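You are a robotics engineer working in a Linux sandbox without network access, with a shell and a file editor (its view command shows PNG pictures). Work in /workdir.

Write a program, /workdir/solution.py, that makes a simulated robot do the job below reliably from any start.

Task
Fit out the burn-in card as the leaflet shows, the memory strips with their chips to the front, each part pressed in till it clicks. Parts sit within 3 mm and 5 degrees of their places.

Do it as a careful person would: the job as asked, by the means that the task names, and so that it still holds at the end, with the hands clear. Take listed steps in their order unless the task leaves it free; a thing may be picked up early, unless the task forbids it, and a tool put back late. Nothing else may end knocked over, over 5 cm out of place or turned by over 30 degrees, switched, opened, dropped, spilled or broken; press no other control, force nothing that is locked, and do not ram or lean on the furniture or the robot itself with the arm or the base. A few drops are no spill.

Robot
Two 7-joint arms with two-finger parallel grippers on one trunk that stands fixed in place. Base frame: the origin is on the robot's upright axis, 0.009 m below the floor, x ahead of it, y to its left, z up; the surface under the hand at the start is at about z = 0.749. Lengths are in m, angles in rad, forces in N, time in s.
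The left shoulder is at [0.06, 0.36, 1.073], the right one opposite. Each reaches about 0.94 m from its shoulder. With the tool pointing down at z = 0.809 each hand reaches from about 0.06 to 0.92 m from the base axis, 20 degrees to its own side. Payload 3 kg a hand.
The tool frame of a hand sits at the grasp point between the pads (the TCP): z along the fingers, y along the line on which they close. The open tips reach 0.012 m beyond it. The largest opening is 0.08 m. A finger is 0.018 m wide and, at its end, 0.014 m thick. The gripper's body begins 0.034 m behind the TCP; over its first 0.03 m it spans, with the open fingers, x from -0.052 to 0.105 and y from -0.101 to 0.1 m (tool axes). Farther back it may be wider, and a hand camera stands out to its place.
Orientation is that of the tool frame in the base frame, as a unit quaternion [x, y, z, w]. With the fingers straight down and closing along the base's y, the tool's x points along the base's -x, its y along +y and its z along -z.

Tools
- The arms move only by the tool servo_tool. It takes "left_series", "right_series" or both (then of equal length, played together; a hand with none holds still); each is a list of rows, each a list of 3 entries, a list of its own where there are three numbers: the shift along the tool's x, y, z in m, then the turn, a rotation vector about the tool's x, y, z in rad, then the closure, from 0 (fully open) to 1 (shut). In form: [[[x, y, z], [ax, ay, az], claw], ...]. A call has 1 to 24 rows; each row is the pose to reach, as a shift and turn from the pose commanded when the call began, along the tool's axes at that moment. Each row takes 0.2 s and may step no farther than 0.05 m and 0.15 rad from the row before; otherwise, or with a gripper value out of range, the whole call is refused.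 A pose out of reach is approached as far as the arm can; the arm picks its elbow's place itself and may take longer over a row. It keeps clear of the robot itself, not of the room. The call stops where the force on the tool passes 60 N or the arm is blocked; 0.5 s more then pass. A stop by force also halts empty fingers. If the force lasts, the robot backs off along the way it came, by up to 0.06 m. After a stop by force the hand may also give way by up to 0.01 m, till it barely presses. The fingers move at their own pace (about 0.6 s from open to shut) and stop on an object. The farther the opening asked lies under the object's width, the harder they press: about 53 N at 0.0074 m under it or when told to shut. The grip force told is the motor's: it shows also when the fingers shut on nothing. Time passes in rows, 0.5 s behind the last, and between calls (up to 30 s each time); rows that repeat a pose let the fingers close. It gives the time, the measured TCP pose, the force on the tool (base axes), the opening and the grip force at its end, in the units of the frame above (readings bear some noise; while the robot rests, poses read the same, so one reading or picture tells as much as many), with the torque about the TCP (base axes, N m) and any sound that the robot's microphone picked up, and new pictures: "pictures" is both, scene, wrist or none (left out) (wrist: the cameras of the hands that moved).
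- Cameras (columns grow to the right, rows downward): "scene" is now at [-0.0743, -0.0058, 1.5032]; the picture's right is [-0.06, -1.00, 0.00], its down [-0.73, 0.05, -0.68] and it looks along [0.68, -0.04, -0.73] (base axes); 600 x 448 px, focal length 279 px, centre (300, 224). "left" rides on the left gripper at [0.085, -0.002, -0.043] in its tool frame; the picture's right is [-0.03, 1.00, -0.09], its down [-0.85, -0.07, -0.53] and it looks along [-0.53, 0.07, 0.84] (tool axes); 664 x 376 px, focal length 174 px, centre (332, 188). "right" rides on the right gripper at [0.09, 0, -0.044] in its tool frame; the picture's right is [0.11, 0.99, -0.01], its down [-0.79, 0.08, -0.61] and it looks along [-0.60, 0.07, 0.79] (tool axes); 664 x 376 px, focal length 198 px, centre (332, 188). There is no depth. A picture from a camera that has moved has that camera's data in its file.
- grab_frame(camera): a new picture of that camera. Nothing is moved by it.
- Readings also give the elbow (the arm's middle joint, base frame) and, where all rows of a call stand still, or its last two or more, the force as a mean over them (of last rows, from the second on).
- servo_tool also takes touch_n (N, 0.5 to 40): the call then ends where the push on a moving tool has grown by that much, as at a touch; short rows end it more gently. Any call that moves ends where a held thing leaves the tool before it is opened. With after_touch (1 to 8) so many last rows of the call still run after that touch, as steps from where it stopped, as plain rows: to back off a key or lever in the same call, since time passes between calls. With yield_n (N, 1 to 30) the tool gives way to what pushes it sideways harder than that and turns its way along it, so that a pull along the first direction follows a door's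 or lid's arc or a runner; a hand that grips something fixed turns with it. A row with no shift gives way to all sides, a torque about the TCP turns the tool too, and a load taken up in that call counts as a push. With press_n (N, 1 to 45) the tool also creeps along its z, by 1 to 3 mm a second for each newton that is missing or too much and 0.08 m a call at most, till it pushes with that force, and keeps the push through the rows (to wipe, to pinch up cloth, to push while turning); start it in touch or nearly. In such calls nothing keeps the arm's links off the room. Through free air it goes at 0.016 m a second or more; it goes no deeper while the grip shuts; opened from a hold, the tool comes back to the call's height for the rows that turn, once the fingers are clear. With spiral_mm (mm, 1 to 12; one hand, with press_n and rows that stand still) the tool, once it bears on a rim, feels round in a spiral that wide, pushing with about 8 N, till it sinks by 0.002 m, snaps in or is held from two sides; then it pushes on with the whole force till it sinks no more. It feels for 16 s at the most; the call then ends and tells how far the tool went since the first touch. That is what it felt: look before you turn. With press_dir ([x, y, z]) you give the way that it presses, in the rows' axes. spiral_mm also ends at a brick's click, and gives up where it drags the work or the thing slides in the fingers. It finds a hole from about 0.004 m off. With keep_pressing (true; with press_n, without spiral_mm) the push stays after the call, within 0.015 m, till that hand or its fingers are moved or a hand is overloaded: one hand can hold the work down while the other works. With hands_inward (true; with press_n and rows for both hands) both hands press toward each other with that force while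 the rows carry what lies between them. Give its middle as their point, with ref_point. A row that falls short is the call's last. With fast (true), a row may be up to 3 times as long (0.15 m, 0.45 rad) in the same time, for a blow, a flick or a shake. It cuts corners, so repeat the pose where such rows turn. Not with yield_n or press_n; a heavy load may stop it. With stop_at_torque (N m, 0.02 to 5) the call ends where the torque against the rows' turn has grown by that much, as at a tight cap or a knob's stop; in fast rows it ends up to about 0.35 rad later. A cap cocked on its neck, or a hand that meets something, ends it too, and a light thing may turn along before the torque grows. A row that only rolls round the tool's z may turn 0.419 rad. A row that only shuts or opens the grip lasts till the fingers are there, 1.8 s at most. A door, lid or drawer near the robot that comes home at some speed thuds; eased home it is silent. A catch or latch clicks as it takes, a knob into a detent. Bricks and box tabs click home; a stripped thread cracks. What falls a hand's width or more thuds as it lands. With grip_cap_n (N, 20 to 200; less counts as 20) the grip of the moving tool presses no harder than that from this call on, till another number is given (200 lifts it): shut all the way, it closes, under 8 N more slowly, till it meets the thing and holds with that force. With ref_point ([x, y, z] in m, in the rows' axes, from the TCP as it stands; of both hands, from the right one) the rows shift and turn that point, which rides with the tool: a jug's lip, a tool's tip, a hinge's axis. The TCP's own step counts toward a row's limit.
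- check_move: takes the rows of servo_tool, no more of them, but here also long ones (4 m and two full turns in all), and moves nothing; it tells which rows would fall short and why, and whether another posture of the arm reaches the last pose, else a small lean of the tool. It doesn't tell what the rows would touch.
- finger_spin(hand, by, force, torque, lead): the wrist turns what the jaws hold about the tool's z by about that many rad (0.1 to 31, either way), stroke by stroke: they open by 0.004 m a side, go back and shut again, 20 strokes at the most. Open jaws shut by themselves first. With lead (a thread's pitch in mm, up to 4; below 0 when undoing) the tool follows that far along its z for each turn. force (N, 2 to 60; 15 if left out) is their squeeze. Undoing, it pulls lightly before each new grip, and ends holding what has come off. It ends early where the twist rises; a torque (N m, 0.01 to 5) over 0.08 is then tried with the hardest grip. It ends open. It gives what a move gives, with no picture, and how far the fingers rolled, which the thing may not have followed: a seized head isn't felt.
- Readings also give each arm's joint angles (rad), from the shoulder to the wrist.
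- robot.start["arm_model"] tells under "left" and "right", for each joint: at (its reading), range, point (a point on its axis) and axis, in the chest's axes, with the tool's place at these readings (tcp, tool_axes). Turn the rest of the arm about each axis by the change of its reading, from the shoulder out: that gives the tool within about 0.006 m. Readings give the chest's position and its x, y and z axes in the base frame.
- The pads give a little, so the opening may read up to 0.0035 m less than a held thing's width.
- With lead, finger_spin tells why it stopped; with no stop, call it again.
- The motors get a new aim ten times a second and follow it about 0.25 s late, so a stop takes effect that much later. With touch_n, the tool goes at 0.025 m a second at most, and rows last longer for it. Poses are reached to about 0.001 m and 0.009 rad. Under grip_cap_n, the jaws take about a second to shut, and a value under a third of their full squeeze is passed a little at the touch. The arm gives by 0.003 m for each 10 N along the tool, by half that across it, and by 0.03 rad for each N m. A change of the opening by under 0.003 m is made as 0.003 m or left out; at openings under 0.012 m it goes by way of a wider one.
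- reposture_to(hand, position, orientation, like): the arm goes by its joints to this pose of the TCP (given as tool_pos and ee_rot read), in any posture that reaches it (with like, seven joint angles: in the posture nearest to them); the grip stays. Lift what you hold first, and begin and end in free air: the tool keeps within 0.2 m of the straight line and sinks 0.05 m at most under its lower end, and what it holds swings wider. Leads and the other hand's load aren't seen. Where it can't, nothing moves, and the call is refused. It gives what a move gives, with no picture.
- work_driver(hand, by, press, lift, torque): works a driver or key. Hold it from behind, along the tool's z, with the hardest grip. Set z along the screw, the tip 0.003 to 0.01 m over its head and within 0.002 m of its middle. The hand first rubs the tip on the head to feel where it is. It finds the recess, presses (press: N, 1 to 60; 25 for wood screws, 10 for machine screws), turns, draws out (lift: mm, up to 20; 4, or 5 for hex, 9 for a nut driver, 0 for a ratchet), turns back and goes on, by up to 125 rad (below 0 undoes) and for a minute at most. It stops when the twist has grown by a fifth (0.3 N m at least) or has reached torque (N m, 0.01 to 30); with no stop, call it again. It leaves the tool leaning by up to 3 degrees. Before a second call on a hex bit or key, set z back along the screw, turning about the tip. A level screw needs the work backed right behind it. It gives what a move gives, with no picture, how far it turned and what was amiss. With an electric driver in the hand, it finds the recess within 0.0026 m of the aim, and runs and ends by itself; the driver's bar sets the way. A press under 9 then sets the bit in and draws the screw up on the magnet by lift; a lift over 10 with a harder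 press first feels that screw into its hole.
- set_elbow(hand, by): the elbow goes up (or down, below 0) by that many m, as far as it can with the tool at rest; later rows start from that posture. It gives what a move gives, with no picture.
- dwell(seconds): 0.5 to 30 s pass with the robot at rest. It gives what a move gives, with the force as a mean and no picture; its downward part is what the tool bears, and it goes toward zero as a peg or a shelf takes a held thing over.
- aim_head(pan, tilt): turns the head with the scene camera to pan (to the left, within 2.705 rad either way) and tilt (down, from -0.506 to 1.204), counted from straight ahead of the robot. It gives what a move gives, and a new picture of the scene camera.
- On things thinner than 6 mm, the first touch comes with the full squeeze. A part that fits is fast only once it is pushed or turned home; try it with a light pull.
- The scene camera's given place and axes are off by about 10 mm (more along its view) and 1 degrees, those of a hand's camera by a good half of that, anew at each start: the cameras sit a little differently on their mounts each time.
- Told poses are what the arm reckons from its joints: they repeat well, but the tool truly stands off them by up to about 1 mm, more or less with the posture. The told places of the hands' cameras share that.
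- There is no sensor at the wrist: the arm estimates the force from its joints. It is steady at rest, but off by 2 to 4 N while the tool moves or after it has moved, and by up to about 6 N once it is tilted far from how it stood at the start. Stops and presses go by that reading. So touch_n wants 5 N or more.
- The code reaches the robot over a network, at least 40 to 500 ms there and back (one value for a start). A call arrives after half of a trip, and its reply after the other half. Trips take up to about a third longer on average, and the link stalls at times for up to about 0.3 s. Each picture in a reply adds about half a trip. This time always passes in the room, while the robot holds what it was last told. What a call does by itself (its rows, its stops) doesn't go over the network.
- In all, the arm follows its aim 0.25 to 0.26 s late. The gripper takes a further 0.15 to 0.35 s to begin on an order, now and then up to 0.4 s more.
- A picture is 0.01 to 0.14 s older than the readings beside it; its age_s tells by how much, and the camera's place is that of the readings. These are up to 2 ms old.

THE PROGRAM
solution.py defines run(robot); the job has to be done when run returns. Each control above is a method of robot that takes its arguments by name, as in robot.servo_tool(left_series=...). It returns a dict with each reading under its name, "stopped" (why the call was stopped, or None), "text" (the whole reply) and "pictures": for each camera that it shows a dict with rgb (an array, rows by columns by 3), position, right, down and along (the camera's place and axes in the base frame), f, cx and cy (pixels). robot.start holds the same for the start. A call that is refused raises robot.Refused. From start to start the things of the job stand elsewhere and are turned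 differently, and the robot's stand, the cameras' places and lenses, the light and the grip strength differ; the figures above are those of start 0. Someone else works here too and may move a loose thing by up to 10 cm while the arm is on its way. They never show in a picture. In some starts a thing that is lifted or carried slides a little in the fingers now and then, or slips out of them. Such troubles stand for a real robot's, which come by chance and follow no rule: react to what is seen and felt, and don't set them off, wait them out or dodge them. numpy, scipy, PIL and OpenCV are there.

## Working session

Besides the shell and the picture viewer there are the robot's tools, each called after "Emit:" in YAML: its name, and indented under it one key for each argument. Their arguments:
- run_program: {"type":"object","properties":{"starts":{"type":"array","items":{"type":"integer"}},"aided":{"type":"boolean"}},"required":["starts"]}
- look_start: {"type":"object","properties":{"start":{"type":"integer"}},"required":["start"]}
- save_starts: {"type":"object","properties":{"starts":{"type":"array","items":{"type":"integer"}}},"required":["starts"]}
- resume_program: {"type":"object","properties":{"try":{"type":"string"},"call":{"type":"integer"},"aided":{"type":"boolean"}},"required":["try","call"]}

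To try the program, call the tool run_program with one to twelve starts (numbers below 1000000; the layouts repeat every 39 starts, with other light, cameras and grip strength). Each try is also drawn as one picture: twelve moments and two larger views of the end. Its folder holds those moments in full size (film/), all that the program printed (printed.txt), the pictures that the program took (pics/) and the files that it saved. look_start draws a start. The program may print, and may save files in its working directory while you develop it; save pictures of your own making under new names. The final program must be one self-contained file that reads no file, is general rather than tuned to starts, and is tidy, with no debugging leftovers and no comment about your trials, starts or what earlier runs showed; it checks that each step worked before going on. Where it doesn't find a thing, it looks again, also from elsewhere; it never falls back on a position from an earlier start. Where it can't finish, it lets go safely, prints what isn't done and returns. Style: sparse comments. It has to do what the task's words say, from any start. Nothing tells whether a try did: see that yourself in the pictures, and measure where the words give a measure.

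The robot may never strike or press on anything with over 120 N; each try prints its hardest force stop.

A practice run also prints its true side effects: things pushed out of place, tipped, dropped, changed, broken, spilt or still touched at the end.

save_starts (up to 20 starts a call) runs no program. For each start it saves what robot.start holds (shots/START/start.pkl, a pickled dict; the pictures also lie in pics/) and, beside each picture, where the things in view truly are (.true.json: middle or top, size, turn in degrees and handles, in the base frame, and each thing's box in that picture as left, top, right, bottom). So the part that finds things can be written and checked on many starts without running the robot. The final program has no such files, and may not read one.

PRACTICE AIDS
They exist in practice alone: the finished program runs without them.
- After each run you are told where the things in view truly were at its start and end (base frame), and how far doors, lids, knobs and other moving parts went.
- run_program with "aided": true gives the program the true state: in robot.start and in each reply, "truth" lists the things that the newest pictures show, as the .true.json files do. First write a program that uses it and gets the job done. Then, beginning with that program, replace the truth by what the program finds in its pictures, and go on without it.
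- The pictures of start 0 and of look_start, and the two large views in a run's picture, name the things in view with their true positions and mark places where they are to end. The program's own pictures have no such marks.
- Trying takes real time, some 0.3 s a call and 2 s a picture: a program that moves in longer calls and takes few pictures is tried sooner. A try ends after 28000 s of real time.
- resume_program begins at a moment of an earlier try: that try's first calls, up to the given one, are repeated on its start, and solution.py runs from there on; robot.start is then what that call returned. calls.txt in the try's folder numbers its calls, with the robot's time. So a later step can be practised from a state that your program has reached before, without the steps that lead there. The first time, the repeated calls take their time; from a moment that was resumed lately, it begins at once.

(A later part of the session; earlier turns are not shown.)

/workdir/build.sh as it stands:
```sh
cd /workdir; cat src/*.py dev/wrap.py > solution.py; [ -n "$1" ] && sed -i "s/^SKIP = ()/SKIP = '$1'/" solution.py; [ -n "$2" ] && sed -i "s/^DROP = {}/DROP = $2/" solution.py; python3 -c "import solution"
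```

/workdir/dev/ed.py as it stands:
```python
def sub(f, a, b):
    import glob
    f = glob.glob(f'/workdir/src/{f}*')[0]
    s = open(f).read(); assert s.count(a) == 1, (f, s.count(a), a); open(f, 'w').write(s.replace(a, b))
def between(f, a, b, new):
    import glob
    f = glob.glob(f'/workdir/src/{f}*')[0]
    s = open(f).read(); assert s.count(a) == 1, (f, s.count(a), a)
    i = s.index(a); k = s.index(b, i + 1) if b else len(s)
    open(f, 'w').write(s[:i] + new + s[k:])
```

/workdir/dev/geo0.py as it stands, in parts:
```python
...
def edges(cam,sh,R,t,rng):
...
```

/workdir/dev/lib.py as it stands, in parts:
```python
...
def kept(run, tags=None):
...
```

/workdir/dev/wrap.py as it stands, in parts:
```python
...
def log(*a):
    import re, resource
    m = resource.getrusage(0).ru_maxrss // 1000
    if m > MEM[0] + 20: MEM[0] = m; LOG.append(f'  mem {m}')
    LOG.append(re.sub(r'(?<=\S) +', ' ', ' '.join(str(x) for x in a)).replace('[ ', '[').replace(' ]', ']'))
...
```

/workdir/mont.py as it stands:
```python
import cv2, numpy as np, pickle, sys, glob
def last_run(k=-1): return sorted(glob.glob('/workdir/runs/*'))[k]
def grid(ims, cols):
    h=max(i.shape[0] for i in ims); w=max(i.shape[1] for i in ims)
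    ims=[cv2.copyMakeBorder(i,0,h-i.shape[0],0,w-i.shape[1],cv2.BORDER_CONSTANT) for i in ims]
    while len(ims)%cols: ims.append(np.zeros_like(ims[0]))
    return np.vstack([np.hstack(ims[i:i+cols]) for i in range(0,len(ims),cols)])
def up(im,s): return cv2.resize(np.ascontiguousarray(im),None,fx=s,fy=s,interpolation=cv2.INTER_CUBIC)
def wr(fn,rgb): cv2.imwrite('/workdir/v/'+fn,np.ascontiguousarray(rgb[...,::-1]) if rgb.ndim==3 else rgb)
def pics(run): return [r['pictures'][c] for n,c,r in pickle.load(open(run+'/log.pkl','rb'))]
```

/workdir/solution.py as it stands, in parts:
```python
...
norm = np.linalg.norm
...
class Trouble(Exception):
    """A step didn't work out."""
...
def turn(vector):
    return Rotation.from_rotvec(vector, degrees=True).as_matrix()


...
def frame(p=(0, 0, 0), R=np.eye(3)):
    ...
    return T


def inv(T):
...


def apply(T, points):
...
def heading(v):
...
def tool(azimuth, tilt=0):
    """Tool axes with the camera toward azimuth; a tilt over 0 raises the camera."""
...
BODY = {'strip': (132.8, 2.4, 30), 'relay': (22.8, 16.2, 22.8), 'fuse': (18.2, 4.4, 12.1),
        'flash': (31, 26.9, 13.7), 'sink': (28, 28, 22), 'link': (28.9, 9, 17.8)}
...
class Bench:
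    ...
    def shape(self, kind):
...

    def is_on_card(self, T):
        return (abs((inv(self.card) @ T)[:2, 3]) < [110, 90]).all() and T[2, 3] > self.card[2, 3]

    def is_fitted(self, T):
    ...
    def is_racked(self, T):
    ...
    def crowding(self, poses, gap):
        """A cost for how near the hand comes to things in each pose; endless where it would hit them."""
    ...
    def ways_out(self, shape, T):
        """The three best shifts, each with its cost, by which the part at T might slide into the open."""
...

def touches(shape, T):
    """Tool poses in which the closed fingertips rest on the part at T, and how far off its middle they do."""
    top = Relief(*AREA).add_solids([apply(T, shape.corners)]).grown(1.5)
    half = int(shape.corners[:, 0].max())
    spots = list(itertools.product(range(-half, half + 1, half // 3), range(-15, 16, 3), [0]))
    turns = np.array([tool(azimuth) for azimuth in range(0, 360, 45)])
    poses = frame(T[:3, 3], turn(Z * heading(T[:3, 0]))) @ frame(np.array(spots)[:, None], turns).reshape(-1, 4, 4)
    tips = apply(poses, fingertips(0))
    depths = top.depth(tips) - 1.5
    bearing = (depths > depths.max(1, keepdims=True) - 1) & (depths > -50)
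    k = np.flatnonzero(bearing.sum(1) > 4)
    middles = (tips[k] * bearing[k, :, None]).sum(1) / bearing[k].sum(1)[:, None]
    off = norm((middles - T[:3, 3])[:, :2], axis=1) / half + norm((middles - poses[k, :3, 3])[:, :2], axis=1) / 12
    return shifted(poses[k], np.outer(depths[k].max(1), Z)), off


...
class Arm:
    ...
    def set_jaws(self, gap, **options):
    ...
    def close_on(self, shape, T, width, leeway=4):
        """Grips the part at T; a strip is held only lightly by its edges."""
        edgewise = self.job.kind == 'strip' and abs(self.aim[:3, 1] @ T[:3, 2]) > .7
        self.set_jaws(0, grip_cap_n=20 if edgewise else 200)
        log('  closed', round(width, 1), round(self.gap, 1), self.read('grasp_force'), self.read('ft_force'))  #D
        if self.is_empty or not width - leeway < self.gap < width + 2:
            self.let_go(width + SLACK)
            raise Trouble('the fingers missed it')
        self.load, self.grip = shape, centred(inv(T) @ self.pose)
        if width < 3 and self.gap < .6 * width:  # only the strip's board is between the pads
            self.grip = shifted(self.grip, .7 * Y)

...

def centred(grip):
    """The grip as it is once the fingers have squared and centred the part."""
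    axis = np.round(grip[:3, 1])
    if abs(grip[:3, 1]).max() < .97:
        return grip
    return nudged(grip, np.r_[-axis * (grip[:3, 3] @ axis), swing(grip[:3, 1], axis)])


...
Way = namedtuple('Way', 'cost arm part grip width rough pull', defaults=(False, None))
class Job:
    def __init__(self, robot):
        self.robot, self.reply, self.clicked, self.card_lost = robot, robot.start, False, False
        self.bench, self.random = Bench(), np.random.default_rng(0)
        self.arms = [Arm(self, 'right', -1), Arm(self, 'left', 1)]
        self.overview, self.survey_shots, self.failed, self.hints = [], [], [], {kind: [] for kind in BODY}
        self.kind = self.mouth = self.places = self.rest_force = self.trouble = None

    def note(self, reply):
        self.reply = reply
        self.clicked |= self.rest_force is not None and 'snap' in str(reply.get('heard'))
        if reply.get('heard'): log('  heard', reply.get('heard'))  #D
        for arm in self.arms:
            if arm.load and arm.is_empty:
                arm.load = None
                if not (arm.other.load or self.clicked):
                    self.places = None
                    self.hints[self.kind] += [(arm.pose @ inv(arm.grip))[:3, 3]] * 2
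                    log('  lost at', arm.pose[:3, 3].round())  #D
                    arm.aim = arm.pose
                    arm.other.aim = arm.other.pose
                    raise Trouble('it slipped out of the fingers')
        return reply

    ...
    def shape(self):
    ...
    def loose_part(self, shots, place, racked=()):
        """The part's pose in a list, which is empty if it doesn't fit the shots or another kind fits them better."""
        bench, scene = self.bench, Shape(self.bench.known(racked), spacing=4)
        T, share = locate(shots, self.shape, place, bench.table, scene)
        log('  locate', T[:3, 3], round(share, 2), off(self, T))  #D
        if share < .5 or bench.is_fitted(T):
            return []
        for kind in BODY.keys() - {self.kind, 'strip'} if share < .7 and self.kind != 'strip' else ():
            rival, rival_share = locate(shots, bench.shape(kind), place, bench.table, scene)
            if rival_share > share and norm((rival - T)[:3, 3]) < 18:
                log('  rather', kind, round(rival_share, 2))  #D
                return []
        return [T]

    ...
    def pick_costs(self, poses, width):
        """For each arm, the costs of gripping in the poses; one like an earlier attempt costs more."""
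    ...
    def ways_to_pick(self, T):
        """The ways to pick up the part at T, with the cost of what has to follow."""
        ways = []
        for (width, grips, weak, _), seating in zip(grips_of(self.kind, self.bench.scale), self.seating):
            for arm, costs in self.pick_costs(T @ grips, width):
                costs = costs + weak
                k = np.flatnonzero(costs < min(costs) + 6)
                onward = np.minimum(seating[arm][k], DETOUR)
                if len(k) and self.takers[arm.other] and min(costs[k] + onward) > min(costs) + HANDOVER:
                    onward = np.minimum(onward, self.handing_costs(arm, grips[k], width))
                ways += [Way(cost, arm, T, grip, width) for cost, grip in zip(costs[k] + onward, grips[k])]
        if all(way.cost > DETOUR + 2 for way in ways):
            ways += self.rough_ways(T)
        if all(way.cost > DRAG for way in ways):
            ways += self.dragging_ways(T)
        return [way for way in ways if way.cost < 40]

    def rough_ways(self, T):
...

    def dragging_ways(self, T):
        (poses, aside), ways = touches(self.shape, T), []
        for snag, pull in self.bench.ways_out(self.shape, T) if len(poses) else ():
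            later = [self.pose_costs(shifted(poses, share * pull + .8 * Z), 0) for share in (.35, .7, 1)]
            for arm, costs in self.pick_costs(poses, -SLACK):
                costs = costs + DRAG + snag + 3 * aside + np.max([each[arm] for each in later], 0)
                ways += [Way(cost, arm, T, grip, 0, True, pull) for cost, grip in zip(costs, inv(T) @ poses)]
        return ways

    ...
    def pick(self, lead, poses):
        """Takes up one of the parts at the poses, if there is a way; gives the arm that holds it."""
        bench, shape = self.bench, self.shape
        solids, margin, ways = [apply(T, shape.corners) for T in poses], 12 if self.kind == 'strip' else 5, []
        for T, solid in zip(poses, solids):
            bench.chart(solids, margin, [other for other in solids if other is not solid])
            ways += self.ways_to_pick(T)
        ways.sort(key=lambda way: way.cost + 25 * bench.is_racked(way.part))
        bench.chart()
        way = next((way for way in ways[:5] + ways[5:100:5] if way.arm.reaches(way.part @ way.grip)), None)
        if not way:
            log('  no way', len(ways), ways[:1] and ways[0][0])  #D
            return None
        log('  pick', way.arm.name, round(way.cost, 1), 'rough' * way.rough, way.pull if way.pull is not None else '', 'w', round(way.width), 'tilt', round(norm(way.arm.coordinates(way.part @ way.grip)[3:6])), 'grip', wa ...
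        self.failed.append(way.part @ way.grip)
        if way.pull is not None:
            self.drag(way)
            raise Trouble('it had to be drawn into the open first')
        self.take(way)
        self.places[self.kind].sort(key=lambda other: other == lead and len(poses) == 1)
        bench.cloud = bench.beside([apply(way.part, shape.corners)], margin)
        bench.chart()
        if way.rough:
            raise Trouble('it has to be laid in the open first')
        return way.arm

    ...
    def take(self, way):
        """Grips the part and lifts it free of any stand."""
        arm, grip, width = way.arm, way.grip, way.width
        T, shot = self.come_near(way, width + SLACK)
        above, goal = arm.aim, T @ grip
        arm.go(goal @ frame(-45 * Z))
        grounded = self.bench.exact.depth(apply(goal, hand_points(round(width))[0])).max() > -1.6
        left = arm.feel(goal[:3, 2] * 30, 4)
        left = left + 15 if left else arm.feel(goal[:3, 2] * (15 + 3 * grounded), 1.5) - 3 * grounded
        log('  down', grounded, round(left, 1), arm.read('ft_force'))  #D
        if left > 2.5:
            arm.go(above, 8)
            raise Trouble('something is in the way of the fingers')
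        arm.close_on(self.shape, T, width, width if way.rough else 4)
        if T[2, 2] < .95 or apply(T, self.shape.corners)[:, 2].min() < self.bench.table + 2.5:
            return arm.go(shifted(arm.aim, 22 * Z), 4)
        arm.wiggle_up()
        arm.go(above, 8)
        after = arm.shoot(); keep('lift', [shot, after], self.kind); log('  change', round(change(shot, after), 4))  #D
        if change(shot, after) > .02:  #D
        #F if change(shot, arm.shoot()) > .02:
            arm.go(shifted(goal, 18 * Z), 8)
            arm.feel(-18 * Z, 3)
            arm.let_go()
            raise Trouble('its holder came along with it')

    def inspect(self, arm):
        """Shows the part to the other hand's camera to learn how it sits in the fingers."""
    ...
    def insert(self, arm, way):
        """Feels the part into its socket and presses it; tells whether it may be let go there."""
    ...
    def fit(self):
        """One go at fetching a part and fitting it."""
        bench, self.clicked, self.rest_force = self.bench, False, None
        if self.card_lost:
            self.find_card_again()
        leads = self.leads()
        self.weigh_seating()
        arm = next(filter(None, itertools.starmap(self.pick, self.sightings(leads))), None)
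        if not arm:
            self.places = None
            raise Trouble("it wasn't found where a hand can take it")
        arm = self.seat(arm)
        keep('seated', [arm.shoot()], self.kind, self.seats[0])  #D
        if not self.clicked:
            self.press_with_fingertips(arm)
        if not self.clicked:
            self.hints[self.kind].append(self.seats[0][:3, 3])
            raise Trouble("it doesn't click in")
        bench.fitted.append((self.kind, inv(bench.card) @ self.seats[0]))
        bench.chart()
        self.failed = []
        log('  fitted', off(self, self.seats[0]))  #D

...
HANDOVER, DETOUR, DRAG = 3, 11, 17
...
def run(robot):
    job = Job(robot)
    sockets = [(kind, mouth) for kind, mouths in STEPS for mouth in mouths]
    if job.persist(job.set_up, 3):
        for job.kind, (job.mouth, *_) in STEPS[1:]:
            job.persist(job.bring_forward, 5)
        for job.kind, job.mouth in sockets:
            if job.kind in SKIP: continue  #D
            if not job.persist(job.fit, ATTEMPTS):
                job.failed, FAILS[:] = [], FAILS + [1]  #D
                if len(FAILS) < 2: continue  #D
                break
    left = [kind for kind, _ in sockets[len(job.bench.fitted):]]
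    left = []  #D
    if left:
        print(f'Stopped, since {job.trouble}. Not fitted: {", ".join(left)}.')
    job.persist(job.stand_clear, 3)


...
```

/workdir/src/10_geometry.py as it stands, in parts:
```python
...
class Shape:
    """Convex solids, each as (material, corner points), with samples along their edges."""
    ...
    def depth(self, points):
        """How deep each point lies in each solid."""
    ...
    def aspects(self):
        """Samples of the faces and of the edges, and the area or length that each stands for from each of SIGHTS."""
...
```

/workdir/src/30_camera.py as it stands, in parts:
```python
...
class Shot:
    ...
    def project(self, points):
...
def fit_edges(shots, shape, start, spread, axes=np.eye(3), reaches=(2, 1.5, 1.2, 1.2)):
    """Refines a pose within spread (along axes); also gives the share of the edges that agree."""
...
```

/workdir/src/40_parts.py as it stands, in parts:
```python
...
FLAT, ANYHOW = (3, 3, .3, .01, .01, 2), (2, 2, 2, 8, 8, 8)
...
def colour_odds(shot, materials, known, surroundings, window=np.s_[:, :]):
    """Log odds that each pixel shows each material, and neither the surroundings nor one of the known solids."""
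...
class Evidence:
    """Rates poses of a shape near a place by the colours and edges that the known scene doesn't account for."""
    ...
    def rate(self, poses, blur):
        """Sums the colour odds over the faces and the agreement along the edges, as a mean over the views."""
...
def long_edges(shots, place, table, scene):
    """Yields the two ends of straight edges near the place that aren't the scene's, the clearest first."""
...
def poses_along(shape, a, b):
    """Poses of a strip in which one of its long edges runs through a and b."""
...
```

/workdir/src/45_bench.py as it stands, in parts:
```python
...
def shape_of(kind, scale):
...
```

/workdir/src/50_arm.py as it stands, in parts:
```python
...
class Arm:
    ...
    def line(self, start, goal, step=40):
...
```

View /workdir/v/a.png

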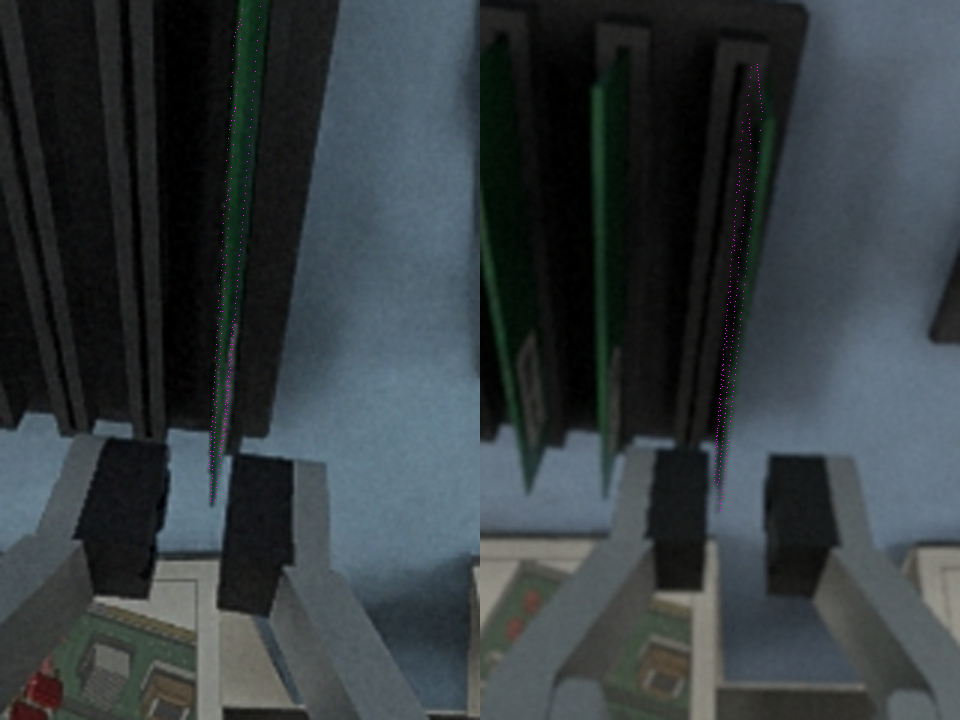

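```bash
cd /workdir/dev; cat > e.py <<'E'
from ed import *
sub('45', '''def touches(shape, T):''', '''def righting_grips(shape, T):
    """Widths and tool poses with which the closing fingers stand the leaning strip at T upright."""
    up = T[:3, 2] * np.sign(T[2, 2])
    turns = np.array([tool(heading(T[:3, 0]) + way, tilt) for way in (0, 180) for tilt in (0, 15, 30)])
    for bite in (10, 14) if .4 < up[2] < .98 else ():
        tops = apply(T, np.outer(range(-48, 49, 12), X)) + up * shape.corners[:, 2].max()
        poses = frame(tops[:, None] - bite / 2 * up * [1, 1, 2], turns) @ frame(-12 * Z)
        yield bite * norm(up[:2]) + 3, poses.reshape(-1, 4, 4)


def touches(shape, T):''')
sub('60', '''    def dragging_ways(self, T):
        (poses, aside), ways = touches(self.shape, T), []
        for snag, pull in self.bench.ways_out(self.shape, T) if len(poses) else ():''',
'''    def righting_ways(self, T):
        ways = []
        for width, poses in righting_grips(self.shape, T):
            extra = DETOUR + self.bench.crowding(poses, 2) + norm((poses - T)[:, :3, 3], axis=1) / 12
            for arm, costs in self.pick_costs(poses, width):
                ways += [Way(cost, arm, T, grip, width, True) for cost, grip in zip(costs + extra, inv(T) @ poses)]
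        return ways

    def dragging_ways(self, T):
        (poses, aside), ways = touches(self.shape, T), []
        for snag, pull in self.bench.ways_out(self.shape, T) if len(poses) else ():''')
sub('60', '''            ways += self.rough_ways(T)
        if all(way.cost > DRAG for way in ways):
''', '''            ways += self.rough_ways(T) + (self.righting_ways(T) if self.kind == 'strip' else [])
        if all(way.cost > DRAG for way in ways) and (self.bench.is_on_mat(self.shape, T) or self.bench.is_on_card(T)):
''')
sub('45', '''    def is_on_card(self, T):''', '''    def is_on_mat(self, shape, T):
        return apply(T, shape.corners)[:, 2].min() < self.table + 2.5

    def is_on_card(self, T):''')
sub('60', "apply(T, self.shape.corners)[:, 2].min() < self.bench.table + 2.5:", "self.bench.is_on_mat(self.shape, T):")
sub('60', "25 * bench.is_racked(way.part))", "25 * bench.is_racked(way.part) + 10 * (way.pull is not None))")
sub('60', '''        if way.rough:
            raise Trouble('it has to be laid in the open first')
''', '''        if way.rough and self.kind == 'strip' and way.arm.gap < 3:
            way.arm.set_jaws(0, grip_cap_n=200)
            way.arm.grip = centred(way.arm.grip, Y)
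            self.inspect(way.arm)
        elif way.rough:
            raise Trouble('it has to be laid in the open first')
''')
sub('50', '''def centred(grip):
    """The grip as it is once the fingers have squared and centred the part."""
    axis = np.round(grip[:3, 1])
    if abs(grip[:3, 1]).max() < .97:
        return grip
''', '''def centred(grip, axis=None):
    """The grip as it is once the fingers have squared and centred the part, along the axis if one is given."""
    axis = np.sign(grip[:3, 1]) * (abs(grip[:3, 1]) > .97 if axis is None else axis)
''')
sub('50', '''a strip is held only lightly by its edges."""
        edgewise = self.job.kind == 'strip' and abs(self.aim[:3, 1] @ T[:3, 2]) > .7
        self.set_jaws(0, grip_cap_n=20 if edgewise else 200)''', '''a strip is held hard only by its faces."""
        self.set_jaws(0, grip_cap_n=20 if self.job.kind == 'strip' and width > 3 else 200)''')
sub('60', "        if share < .5 or bench.is_fitted(T):", "        if share < max(.5 - .03 * self.vain_searches, .42) or bench.is_fitted(T):")
sub('60', '''            self.places = None
            raise Trouble("it wasn't found''', '''            self.places, self.vain_searches = None, self.vain_searches + 1
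            raise Trouble("it wasn't found''')
sub('60', "        self.failed = []\n", "        self.failed, self.vain_searches = [], 0\n")
sub('60', "        self.overview, self.survey_shots, self.failed, self.hints = [], [], [], {kind: [] for kind in BODY}\n", "        self.overview, self.survey_shots, self.hints = [], [], {kind: [] for kind in BODY}\n        self.failed, self.vain_searches = [], 0\n")
E
python3 e.py; cd ..; python3 - <<'E'
import sys; sys.path.insert(0,'dev')
from lib import *
g=frame([1,2,3],turn([10,40,5])); print(abs(centred(g)-g).max()); print(centred(g,Y))
E
bash build.sh "relay fuse flash sink link" "{'strip':10,'over':1,'most':1}"; sed -i 's/way.cost + 25 \* bench.is_racked(way.part)/way.cost + (25 if bench.fitted or DROPS else -25) * bench.is_racked(way.part)/' solution.py; sed -i 's/for job.kind, (job.mouth, \*_) in STEPS\[1:\]/for job.kind, (job.mouth, *_) in STEPS[:0]/' solution.py
```

```text
2.0
[[ 0.76 -0.    0.64  1.  ]
 [ 0.    1.   -0.    0.  ]
 [-0.64  0.    0.76  3.  ]
 [ 0.    0.    0.    1.  ]]
```

Emit:
run_program:
  starts: [94,53,41,47]
  aided: true

```text
start 94: the program ran to its end; ended at 1452 s after 890 calls; force stops 0; side effects: none; picture: runs/032_start94/film.png
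truly, at the start (base frame, m): memory strip middle [0.676, 0.281, 0.77], turned 0.0 degrees; memory strip middle [0.673, 0.249, 0.77], turned -3.0 degrees; memory strip middle [0.671, 0.226, 0.77], turned -3.0 degrees; memory strip middle [0.67, 0.204, 0.77], turned -3.0 degrees; flash carrier middle [0.814, -0.235, 0.76], turned 63.0 degrees; flash carrier middle [0.538, -0.18, 0.76], turned 130.0 degrees; heat sink middle [0.482, -0.043, 0.76], turned -64.0 degrees; orange relay middle [0.415, -0.04, 0.757], turned 121.0 degrees; blade fuse middle [0.515, 0.023, 0.752], turned -123.0 degrees; blade fuse middle [0.666, -0.223, 0.752], turned 11.0 degrees; bias link middle [0.796, -0.04, 0.754], turned 17.0 degrees; bias link middle [0.867, -0.174, 0.754], turned 97.0 degrees; cube sensor middle [0.547, 0.358, 0.767], turned -88.0 degrees; round sensor middle [0.545, 0.41, 0.77], turned -88.0 degrees; clamp thumb nut middle [0.605, 0.359, 0.764], turned -88.0 degrees; spacer sleeve middle [0.665, 0.362, 0.79], turned -88.0 degrees
truly, at the end (base frame, m): memory strip middle [0.681, 0.064, 0.78], turned -95.0 degrees; memory strip middle [0.657, 0.067, 0.779], turned -95.0 degrees; memory strip middle [0.705, 0.062, 0.78], turned -95.0 degrees; flash carrier middle [0.814, -0.235, 0.76], turned 63.0 degrees; flash carrier middle [0.538, -0.18, 0.76], turned 130.0 degrees; orange relay middle [0.415, -0.04, 0.757], turned 121.0 degrees; blade fuse middle [0.666, -0.223, 0.752], turned 11.0 degrees; bias link middle [0.796, -0.04, 0.754], turned 17.0 degrees; bias link middle [0.867, -0.174, 0.754], turned 97.0 degrees; socket thumb nut middle [0.669, -0.441, 0.817], turned -82.0 degrees; socket thumb nut middle [0.68, -0.521, 0.817], turned -82.0 degrees;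 pressure plate middle [0.674, -0.481, 0.804], turned -82.0 degrees; guide frame middle [0.674, -0.481, 0.789], turned -82.0 degrees; new contact block middle [0.674, -0.481, 0.774], turned -82.0 degrees; socket board middle [0.674, -0.481, 0.782], turned -82.0 degrees; scorched contact block middle [0.611, -0.347, 0.764], turned -55.0 degrees
fitted 3 calls 888 pics 267 mem 615 cpu 130 ['it slipped out of the fingers', 'the arm was held up', 'it slipped out of the fingers', "it doesn't go into its socket", 'it slipped out of the fingers', 'the fingers missed it', "p.uint8))[0].reshape(-1, 2, 2)\n               ^^^^^^^^^^^^^^^^^^^^^^^^^^^^^^^^^^^^^^^^^^^^^^^^^^^^^^^^^^^^^^^^^^^^^^^^^^^^^^^^^^^^^^^^^^^^\nAttributeError: 'NoneType' object has no attribute 'reshape'\n"]

start 53: the program ran to its end; ended at 1406 s after 916 calls; force stops 0; side effects: none; picture: runs/032_start53/film.png
truly, at the start (base frame, m): memory strip middle [0.755, 0.323, 0.753], turned -169.0 degrees; memory strip middle [0.76, 0.3, 0.753], turned -169.0 degrees; memory strip middle [0.764, 0.276, 0.753], turned -169.0 degrees; memory strip middle [0.768, 0.253, 0.753], turned -169.0 degrees; flash carrier middle [0.885, -0.135, 0.743], turned 62.0 degrees; flash carrier middle [0.579, -0.22, 0.743], turned -90.0 degrees; heat sink middle [0.842, -0.226, 0.743], turned -144.0 degrees; orange relay middle [0.675, -0.126, 0.746], turned -71.0 degrees; blade fuse middle [0.781, -0.219, 0.734], turned -167.0 degrees; blade fuse middle [0.568, -0.156, 0.734], turned 136.0 degrees; bias link middle [0.729, -0.209, 0.736], turned 159.0 degrees; bias link middle [0.701, -0.078, 0.742], turned 27.0 degrees; scorched contact block middle [0.719, -0.312, 0.745], turned -134.0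 degrees; spare part pad middle [0.719, -0.312, 0.735]; socket thumb nut middle [0.726, -0.437, 0.79], turned -72.0 degrees; plug holder middle [0.72, -0.126, 0.739], turned -92.0 degrees
truly, at the end (base frame, m): memory strip middle [0.745, 0.091, 0.763], turned -92.0 degrees; memory strip middle [0.72, 0.092, 0.763], turned -93.0 degrees; memory strip middle [0.77, 0.09, 0.763], turned -93.0 degrees; memory strip middle [0.868, 0.218, 0.733], turned 96.0 degrees; flash carrier middle [0.885, -0.135, 0.743], turned 62.0 degrees; flash carrier middle [0.579, -0.22, 0.743], turned -90.0 degrees; heat sink middle [0.842, -0.226, 0.743], turned -144.0 degrees; orange relay middle [0.675, -0.126, 0.746], turned -71.0 degrees; blade fuse middle [0.781, -0.219, 0.734], turned -167.0 degrees; blade fuse middle [0.568, -0.156, 0.734], turned 136.0 degrees; bias link middle [0.729, -0.209, 0.736], turned 159.0 degrees; bias link middle [0.701, -0.078, 0.742], turned 27.0 degrees; fixture plate middle [0.611, 0.578, 0.792], turned -83.0 degrees; clamp thumb nut middle [0.647, 0.424, 0.748], turned -72.0 degrees; spacer sleeve middle [0.705, 0.443, 0.773], turned -72.0 degrees; peg board middle [0.656, 0.398, 0.742], turned -72.0 degrees
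fitted 3 calls 914 pics 290 mem 651 cpu 140 ['its holder came along with it', 'it slipped out of the fingers', "it can't be fitted as it is held", 'the arm was held up', 'it slipped out of the fingers', 'it slipped out of the fingers', 'it slipped out of the fingers', "p.uint8))[0].reshape(-1, 2, 2)\n               ^^^^^^^^^^^^^^^^^^^^^^^^^^^^^^^^^^^^^^^^^^^^^^^^^^^^^^^^^^^^^^^^^^^^^^^^^^^^^^^^^^^^^^^^^^^^\nAttributeError: 'NoneType' object has no attribute 'reshape'\n"]

start 41: the program ran to its end; ended at 1670 s after 979 calls; force stops 0; side effects: none; picture: runs/032_start41/film.png
truly, at the start (base frame, m): memory strip middle [0.63, 0.181, 0.755], turned -162.0 degrees; memory strip middle [0.637, 0.159, 0.755], turned -162.0 degrees; memory strip middle [0.644, 0.138, 0.755], turned -162.0 degrees; memory strip middle [0.651, 0.117, 0.755], turned -162.0 degrees; flash carrier middle [0.485, -0.203, 0.745], turned -149.0 degrees; flash carrier middle [0.65, -0.218, 0.75], turned -175.0 degrees; heat sink middle [0.822, 0.014, 0.745], turned -47.0 degrees; orange relay middle [0.845, -0.039, 0.742], turned 134.0 degrees; blade fuse middle [0.539, -0.056, 0.736], turned -96.0 degrees; blade fuse middle [0.554, -0.072, 0.736], turned 55.0 degrees; bias link middle [0.821, -0.127, 0.739], turned 57.0 degrees; bias link middle [0.567, -0.228, 0.739], turned -93.0 degrees; plug holder middle [0.715, -0.213, 0.742], turned -86.0 degrees; scorched contact block middle [0.62, -0.435, 0.748], turned -149.0 degrees; round sensor middle [0.663, 0.33, 0.756], turned -92.0 degrees; cube sensor middle [0.661, 0.276, 0.751], turned -92.0 degrees
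truly, at the end (base frame, m): memory strip middle [0.809, 0.067, 0.736], turned 169.0 degrees; memory strip middle [0.738, -0.019, 0.764], turned -90.0 degrees; memory strip middle [0.666, 0.083, 0.745], turned -150.0 degrees; memory strip middle [0.762, -0.02, 0.764], turned -91.0 degrees; flash carrier middle [0.485, -0.203, 0.745], turned -149.0 degrees; flash carrier middle [0.65, -0.218, 0.75], turned -175.0 degrees; heat sink middle [0.822, 0.014, 0.745], turned -47.0 degrees; bias link middle [0.567, -0.228, 0.739], turned -93.0 degrees; fixture plate middle [0.677, 0.472, 0.789], turned -91.0 degrees; round sensor middle [0.663, 0.33, 0.756], turned -92.0 degrees; cube sensor middle [0.661, 0.276, 0.751], turned -92.0 degrees; clamp thumb nut middle [0.723, 0.33, 0.75], turned -92.0 degrees; scorched contact block middle [0.62, -0.435, 0.748], turned -149.0 degrees; spare part pad middle [0.62, -0.435, 0.737]; clamp bar middle [0.787, 0.489, 0.742], turned -93.0 degrees; peg board middle [0.722, 0.301, 0.745], turned -92.0 degrees
fitted 2 calls 976 pics 328 mem 626 cpu 161 ['it slipped out of the fingers', 'it slipped out of the fingers', 'it slipped out of the fingers', 'it slipped out of the fingers', "it wasn't found where a hand can take it", "p.uint8))[0].reshape(-1, 2, 2)\n               ^^^^^^^^^^^^^^^^^^^^^^^^^^^^^^^^^^^^^^^^^^^^^^^^^^^^^^^^^^^^^^^^^^^^^^^^^^^^^^^^^^^^^^^^^^^^\nAttributeError: 'NoneType' object has no attribute 'reshape'\n"]

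start 47: the program ran to its end; ended at 2299 s after 1387 calls; force stops 0; side effects: none; picture: runs/032_start47/film.png
truly, at the start (base frame, m): memory strip middle [0.709, 0.254, 0.76], turned -171.0 degrees; memory strip middle [0.713, 0.231, 0.76], turned -171.0 degrees; memory strip middle [0.717, 0.207, 0.76], turned -171.0 degrees; memory strip middle [0.721, 0.184, 0.76], turned -171.0 degrees; flash carrier middle [0.42, 0.057, 0.75], turned 51.0 degrees; flash carrier middle [0.763, -0.217, 0.75], turned 18.0 degrees; heat sink middle [0.451, -0.158, 0.75], turned 168.0 degrees; orange relay middle [0.491, -0.114, 0.747], turned 116.0 degrees; blade fuse middle [0.494, -0.018, 0.741], turned 178.0 degrees; blade fuse middle [0.676, -0.277, 0.741], turned 63.0 degrees; bias link middle [0.773, -0.046, 0.744], turned -160.0 degrees; bias link middle [0.753, -0.292, 0.744], turned 119.0 degrees; spacer sleeve middle [0.716, 0.328, 0.781], turned -96.0 degrees; clamp thumb nut middle [0.655, 0.334, 0.755], turned -96.0 degrees; cube sensor middle [0.595, 0.342, 0.756], turned -96.0 degrees; memory strip holder middle [0.715, 0.218, 0.747], turned -81.0 degrees
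truly, at the end (base frame, m): memory strip middle [0.43, 0.179, 0.74], turned -178.0 degrees; memory strip middle [0.714, 0.232, 0.76], turned -171.0 degrees; memory strip middle [0.668, 0.069, 0.769], turned -124.0 degrees; memory strip middle [0.706, 0.026, 0.771], turned -104.0 degrees; flash carrier middle [0.42, 0.057, 0.75], turned 51.0 degrees; flash carrier middle [0.763, -0.217, 0.75], turned 18.0 degrees; heat sink middle [0.451, -0.158, 0.75], turned 168.0 degrees; orange relay middle [0.491, -0.114, 0.747], turned 116.0 degrees; blade fuse middle [0.494, -0.018, 0.741], turned 178.0 degrees; bias link middle [0.773, -0.046, 0.744], turned -160.0 degrees; bias link middle [0.753, -0.292, 0.744], turned 119.0 degrees; socket thumb nut middle [0.549, -0.508, 0.805], turned -84.0 degrees; socket thumb nut middle [0.54, -0.429, 0.805], turned -84.0 degrees; pressure plate middle [0.544, -0.468, 0.792], turned -84.0 degrees; guide frame middle [0.544, -0.468, 0.777], turned -84.0 degrees; socket board middle [0.544, -0.468, 0.771], turned -84.0 degrees
fitted 1 calls 1384 pics 409 mem 616 cpu 231 ['it slipped out of the fingers', 'it slipped out of the fingers', 'it had to be drawn into the open first', 'it had to be drawn into the open first', 'the fingers missed it', 'the fingers missed it', 'the fingers missed it', 'the fingers missed it']
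```

```bash
cd /workdir; cat > dev/lg.sh <<'E'
r=$(ls -d /workdir/runs/*_start$1 | tail -1); echo "== $r"
grep -v "push\|track\|^holder\|reposture\|   ->\|^  strip\|  change\|  taker\|  mem\|  rack\|^leads\|^cal\|^card\|  meeting\|  offer \|fitted off\|heard snap\|down False 0.0\|^None" $r/log.txt | grep -v "locate .*\] 0\.[0-3][0-9]\? off" | sed -n "${2:-1},${3:-80}p" | sed 's/\(\.[0-9]\)[0-9]*\( \|\]\)\(.*\]\)/\1\2\3/g' | cut -c1-${4:-135}
E
bash dev/lg.sh 47 1 100
```

```text
== /workdir/runs/032_start47
strip (-22, 70, 8.1) t 115.2
  pick left 2.3 w 2 tilt 0 grip [0. 0. 10.] off [-0.5 -0.1 0.4] yaw 0 tilt 2/0
  confirm [0.3 -0.84 -0.01 0.54] 0.67
  closed 2.4 2.3 30.9 [-0.6 -1.8 0.1]
  seat cost [0.57]
  lost at [713. 97. 826.]
TROUBLE it slipped out of the fingers
strip (-22, 70, 8.1) t 261.0
  locate [711.2 142.07 760.66] 0.73 off [-1.3 -1. -0.7] yaw -0 tilt 28/30
  pick right 7.7 w 2 tilt 36 grip [15.91 0. 7.56] off [-1.3 -1. -0.7] yaw -0 tilt 28/30
  confirm [-1.5 -0.75 0.12 -0.25] 0.71
  closed 2.4 2.5 31.0 [-1.5 2.7 2.7]
  seat cost [3.78]
  touch (0, 0) [0.3 1.1 5. 0. 0.1 -0.] [1. 2.2 1.7] off [-0.2 -1.5 -0.5] yaw 0 tilt 2/0
  pressed True [-0.2 0.2 1. 0.6 -0.1 -0.1]
strip (-22, 45, 8.1) t 488.7
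  pick left 4.2 w 2 tilt 10 grip [-3.3 0. 18.71] off [-0.2 0.2 0.3] yaw 0 tilt 4/0
  confirm [0.1 0.17 -0. -0.03] 0.61
  closed 2.4 1.6 30.7 [-1.3 -0.7 0.]
  seat cost [1.17]
  lost at [697. 83. 840.]
TROUBLE it slipped out of the fingers
strip (-22, 45, 8.1) t 580.1
  locate [717.1 13.36 760.77] 0.52 off [-10.1 11.6 10.3] yaw -0 tilt 1/169
  pick right 19.1 rough [15.41 -52.8 0.] w 0 tilt 0 grip [-2.43 -8.19 -25.87] off [-10.1 11.6 10.3] yaw -0 tilt 1/169
  confirm [-0.0 0.11 0.02 -0.19] 0.43
  drag -6.0 [0.1 2.8 1.6]
  dragged [-0.3 -0.31 0.27] [0.1 2.4 0.8]
TROUBLE it had to be drawn into the open first
strip (-22, 45, 8.1) t 733.6
  locate [624.8 -73.74 765.72] 0.46 off [82.1 98.8 5.2] yaw -90 tilt 1/156
  locate [717.7 16.52 759.76] 0.5 off [-10.6 8.5 11.3] yaw -0 tilt 1/171
  locate [717.9 19.13 761.1] 0.53 off [-10.9 5.8 9.9] yaw 0 tilt 1/170
  pick right 20.0 rough [14.89 -52.95 0.] w 0 tilt 0 grip [-2.21 -10.64 -25.41] off [-10.9 5.8 9.9] yaw 0 tilt 1/170
  confirm [-0.3 2.11 0.11 0.09] 0.56
  drag -6.0 [0.4 1.3 1.]
  dragged [-0.0 -0.36 0.3] [-0.3 2.4 0.1]
TROUBLE it had to be drawn into the open first
strip (-22, 45, 8.1) t 843.8
  locate [627.9 -77.02 759.86] 0.54 off [79.1 102.1 11.1] yaw 90 tilt 1/26
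  pick right 8.8 w 2 tilt 28 grip [16.4 0. 22.18] off [79.1 102.1 11.1] yaw 90 tilt 1/26
  confirm [0.2 0.21 -0. 0.17] 0.4
  closed 2.4 0.0 23.7 [1.3 3.4 1.1]
TROUBLE the fingers missed it
strip (-22, 45, 8.1) t 888.5
  locate [627.0 -75.87 762.62] 0.57 off [79.9 101. 8.3] yaw -90 tilt 1/154
  pick right 11.2 w 2 tilt 33 grip [-6.5 0. -17.85] off [79.9 101. 8.3] yaw -90 tilt 1/154
  confirm [-0.0 -0.19 0.02 -0.29] 0.65
  closed 2.4 0.0 24.2 [1.3 2.8 1.2]
TROUBLE the fingers missed it
strip (-22, 45, 8.1) t 932.8
  locate [624.3 -75.21 762.88] 0.53 off [82.7 100.3 8.1] yaw -90 tilt 1/154
  pick right 11.7 w 2 tilt 32 grip [26.65 0. -20.34] off [82.7 100.3 8.1] yaw -90 tilt 1/154
  confirm [-0.5 -0.25 0.02 0.27] 0.34
  closed 2.4 0.0 24.5 [1.6 1.8 1.2]
TROUBLE the fingers missed it
strip (-22, 45, 8.1) t 973.5
  locate [623.0 -75.22 761.93] 0.6 off [83.9 100.3 9.] yaw 90 tilt 1/26
  pick right 7.1 w 2 tilt 26 grip [-10. 0. 19.] off [83.9 100.3 9.] yaw 90 tilt 1/26
  confirm [0.3 0.44 -0. -0.1] 0.47
  down True -3.0 [-1.1 2.6 8.6]
  closed 2.4 0.0 23.8 [1.3 3. 2.2]
TROUBLE the fingers missed it
strip (-22, 45, 8.1) t 1018.9
  locate [624.3 -76.09 761.17] 0.51 off [82.6 101.2 9.8] yaw 90 tilt 1/25
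  pick right 8.5 w 2 tilt 25 grip [0. 0. 19.] off [82.6 101.2 9.8] yaw 90 tilt 1/25
  confirm [0.3 0.4 0. -0.17] 0.46
  down True -3.0 [-1.6 3.3 7.3]
  closed 2.4 0.0 24.0 [0.7 4.8 4.3]
TROUBLE the fingers missed it
strip (-22, 45, 8.1) t 1067.2
  locate [625.7 -75.65 762.93] 0.56 off [81.3 100.7 8.] yaw -90 tilt 1/154
  pick right 12.2 w 2 tilt 32 grip [-40.41 0. -20.56] off [81.3 100.7 8.] yaw -90 tilt 1/154
  confirm [-1.2 0.09 0.07 -0.28] 0.28
  closed 2.4 0.0 21.0 [0.7 2.4 3.]
TROUBLE the fingers missed it
strip (-22, 20, 8.1) t 1111.0
  locate [626.9 -76.35 761.92] 0.52 off [80.1 101.4 9.] yaw -90 tilt 1/155
  pick right 10.5 w 2 tilt 27 grip [-7.07 0. -17.49] off [80.1 101.4 9.] yaw -90 tilt 1/155
  confirm [0.4 0.25 -0. -0.07] 0.38
  down True -3.0 [0.6 3.5 8.1]
  closed 2.4 0.0 24.3 [0.8 3.4 5.1]
TROUBLE the fingers missed it
strip (-22, 20, 8.1) t 1155.6
  locate [626.2 -73.6 763.46] 0.51 off [80.8 98.7 7.5] yaw 90 tilt 1/27
  pick right 5.8 w 2 tilt 27 grip [0. 0. 19.] off [80.8 98.7 7.5] yaw 90 tilt 1/27
  confirm [-0.1 -0.93 0.05 -0.2] 0.47
  closed 2.4 0.0 23.9 [1. 2.4 1.1]
TROUBLE the fingers missed it
strip (-22, 20, 8.1) t 1204.4
  locate [626.5 -76.08 761.63] 0.64 off [80.5 101.2 9.3] yaw 90 tilt 1/26
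  pick right 7.8 w 2 tilt 26 grip [-10. 0. 19.] off [80.5 101.2 9.3] yaw 90 tilt 1/26
  confirm [0.1 0.4 -0. -0.19] 0.46
  down True -3.0 [3.3 4.4 7.2]
  closed 2.4 0.0 24.2 [-0.1 2.9 2.2]
TROUBLE the fingers missed it
strip (-22, 20, 8.1) t 1254.3
  locate [624.1 -75.4 761.97] 0.57 off [82.9 100.5 9.] yaw -90 tilt 1/154
  pick right 12.1 w 2 tilt 27 grip [-42.37 0. -18.84] off [82.9 100.5 9.] yaw -90 tilt 1/154
  confirm [0.1 0.4 -0.01 0.46] 0.46
```

```bash
cd /workdir; grep -n "locate" runs/032_start47/log.txt | head -8 | cut -c1-110; cd dev; cat stray.py; cat > t.py <<'E'
from lib import *
scale,K=kept(47,['look'])
for i,k in enumerate(K[:12]): print(i,k[2])
ims=[]
for i in (3,7):
    for s in K[i][0][::2]: ims.append(s.rgb[:,102:562])
wr('a.png',grid(ims,3))
E
python3 t.py
```

```text
33:  locate [711.22 142.07 760.66] 0.73 off [-1.3 -1. -0.7] yaw -0 tilt 28/30
67:  locate [717.18 13.36 760.77] 0.52 off [-10.1 11.6 10.3] yaw -0 tilt 1/169
76:  locate [624.89 -73.74 765.72] 0.46 off [82.1 98.8 5.2] yaw -90 tilt 1/156
77:  locate [717.72 16.52 759.76] 0.5 off [-10.6 8.5 11.3] yaw -0 tilt 1/171
78:  locate [717.95 19.13 761.1] 0.53 off [-10.9 5.8 9.9] yaw 0 tilt 1/170
85:  locate [627.97 -77.02 759.86] 0.54 off [79.1 102.1 11.1] yaw 90 tilt 1/26
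92:  locate [627.08 -75.87 762.62] 0.57 off [79.9 101. 8.3] yaw -90 tilt 1/154
99:  locate [624.35 -75.21 762.88] 0.53 off [82.7 100.3 8.1] yaw -90 tilt 1/154
from lib import *
D=[]
for r in sorted(glob.glob('/workdir/runs/026*')):
    if not os.path.exists(r+'/kept.pkl'): continue
    sc,K=kept(r,['drop'])
    D+=[(r[-2:],sc,*k) for k in K]
def prep(i):
    name,sc,S,place,table,known,truth=D[i]
    for t in truth:
        if t['name']=='memory strip holder':
            T=frame([*np.array(t['centre'][:2])*1000,table],turn(Z*(t['yaw']+90)))
            T,_=fit_edges(S,shape_of('rack',sc),T,FLAT); known=known+placed(shape_of('rack',sc).solids,T)
    return name,sc,S,place,table,known,[t for t in truth if t['name']=='memory strip']
def err(T,truth):
    t=min(truth,key=lambda t:norm(np.array(t['centre'])*1000-T[:3,3]))
    return f"{(np.array(t['centre'])*1000-T[:3,3]).round(1)} yaw {wrap(t['yaw']-heading(T[:3,0])):.0f} tilt {t['tilt']}/{np.degrees(np.arccos(T[2,2])):.0f}"
N=len(D)
for r in ('025_start16','025_start17','025_start15','025_start18'):
    sc,K=kept('/workdir/runs/'+r,['look'])
    D+=[(r[-2:],sc,S,place,table,known,[]) for S,kind,place,table,known in K if kind=='strip'][1:10]
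0 [718.68 217.62 751.45]
1 [713.42  97.14 758.05]
2 [713.42  97.14 758.05]
3 [694.86  80.45 765.69]
4 [729.5  -28.88 744.15]
5 [694.86  80.45 765.69]
6 [694.86  80.45 765.69]
7 [729.86 -23.23 744.15]
8 [729.86 -23.23 744.15]
9 [729.86 -23.23 744.15]
10 [729.86 -23.23 744.15]
11 [729.86 -23.23 744.15]
```

View /workdir/v/a.png

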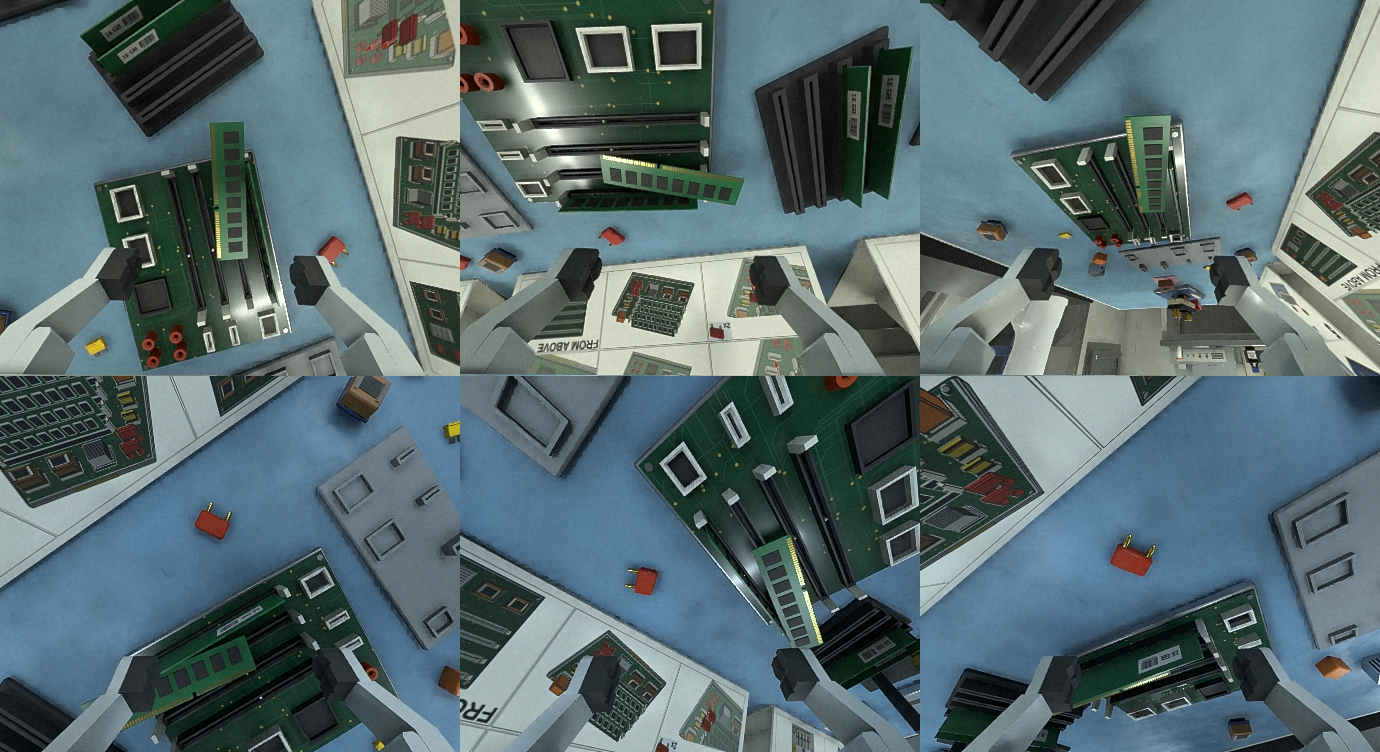

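```bash
cd /workdir/dev; cat > t.py <<'E'
from lib import *
scale,K=kept(47,['look'])
shots,kind,place,table,known=K[3]
sh=shape_of('strip',scale); scene=Shape(known,spacing=4)
ev=Evidence(shots[::2],sh,place,scene)
leeway = [-3 if material == 'green' else 1 for material, _ in scene.solids]
def unclear(T):
    p=apply(T,sh.aspects[0][::2]); return ((scene.depth(p) > leeway).any(1) | (p[:, 2] < table - 2)).mean()
print(table)
ims=[s.rgb.copy() for s in shots[::2]]
for n,(a,b) in enumerate(itertools.islice(long_edges(shots,place,table,scene),30)):
    seeds=poses_along(sh,a,b); r=ev.rate(seeds,1.4); T=seeds[r.argmax()]
    F,s=fit_edges(shots[::2],sh,T,ANYHOW,reaches=(3,2,1.2))
    if n<14: print(n,a.round(),b.round(),round(r.max()),T[:3,3].round(),round(T[2,2],2),round(unclear(T),2),'fit',round(s,2),round(ev.rate(F[None],.7)[0]),round(unclear(F),2))
    for im,s in zip(ims,shots[::2]): cv2.line(im,*[tuple(q) for q in s.project(np.array([a,b])).round().astype(int)],(255,0,255) if n<8 else (255,255,0))
od=[np.clip(np.moveaxis(colour_odds(s,sh.materials,scene.solids,s.open),0,2)*55+128,0,255).astype(np.uint8) for s in shots[::2]]
wr('a.png',grid([i[:,132:532] for i in ims+od],3))
E
python3 t.py
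```

```text
739.1529734758825
0 [691. 108. 748.] [584. 136. 750.] 0 [647. 118. 763.] -0.99 0.07 fit 0.37 245 0.0
1 [711. 135. 778.] [657.  18. 763.] 258 [691.  75. 757.] 0.9 0.21 fit 0.39 348 0.25
2 [705. 106. 753.] [587. 135. 750.] -254 [649. 114. 738.] 0.92 0.81 fit 0.46 -25 0.87
3 [686.   4. 763.] [720.  82. 774.] 138 [714.  65. 757.] -0.99 0.47 fit 0.34 255 0.43
4 [694. 109. 751.] [584. 137. 753.] 323 [647. 122. 737.] 0.99 0.77 fit 0.32 613 0.81
5 [687.  70. 771.] [713. 130. 777.] 53 [693.  69. 758.] -0.88 0.25 fit 0.38 293 0.25
6 [686.  73. 765.] [711. 128. 772.] 296 [692.  68. 751.] 0.87 0.35 fit 0.33 504 0.4
7 [679. 101. 741.] [641. -25. 759.] 664 [655.  41. 763.] -0.92 0.25 fit 0.39 818 0.28
8 [703.  -2. 784.] [725.  86. 786.] 108 [712.  22. 770.] 0.98 0.31 fit 0.39 -384 0.44
9 [659.  20. 739.] [678.  99. 741.] 793 [659.  36. 754.] 0.97 0.45 fit 0.39 857 0.53
10 [652. 108. 745.] [621. -11. 751.] 742 [639.  52. 763.] -0.99 0.41 fit 0.4 674 0.39
11 [736. 123. 777.] [711. 134. 777.] -2254 [674. 144. 790.] -0.91 0.0 fit 0.13 -2095 0.0
12 [618. -27. 751.] [649. 100. 748.] 1039 [636.  36. 735.] -0.98 0.81 fit 0.28 1088 0.85
13 [693. 108. 744.] [579. 138. 745.] 169 [642. 120. 759.] -1.0 0.17 fit 0.46 289 0.08
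```

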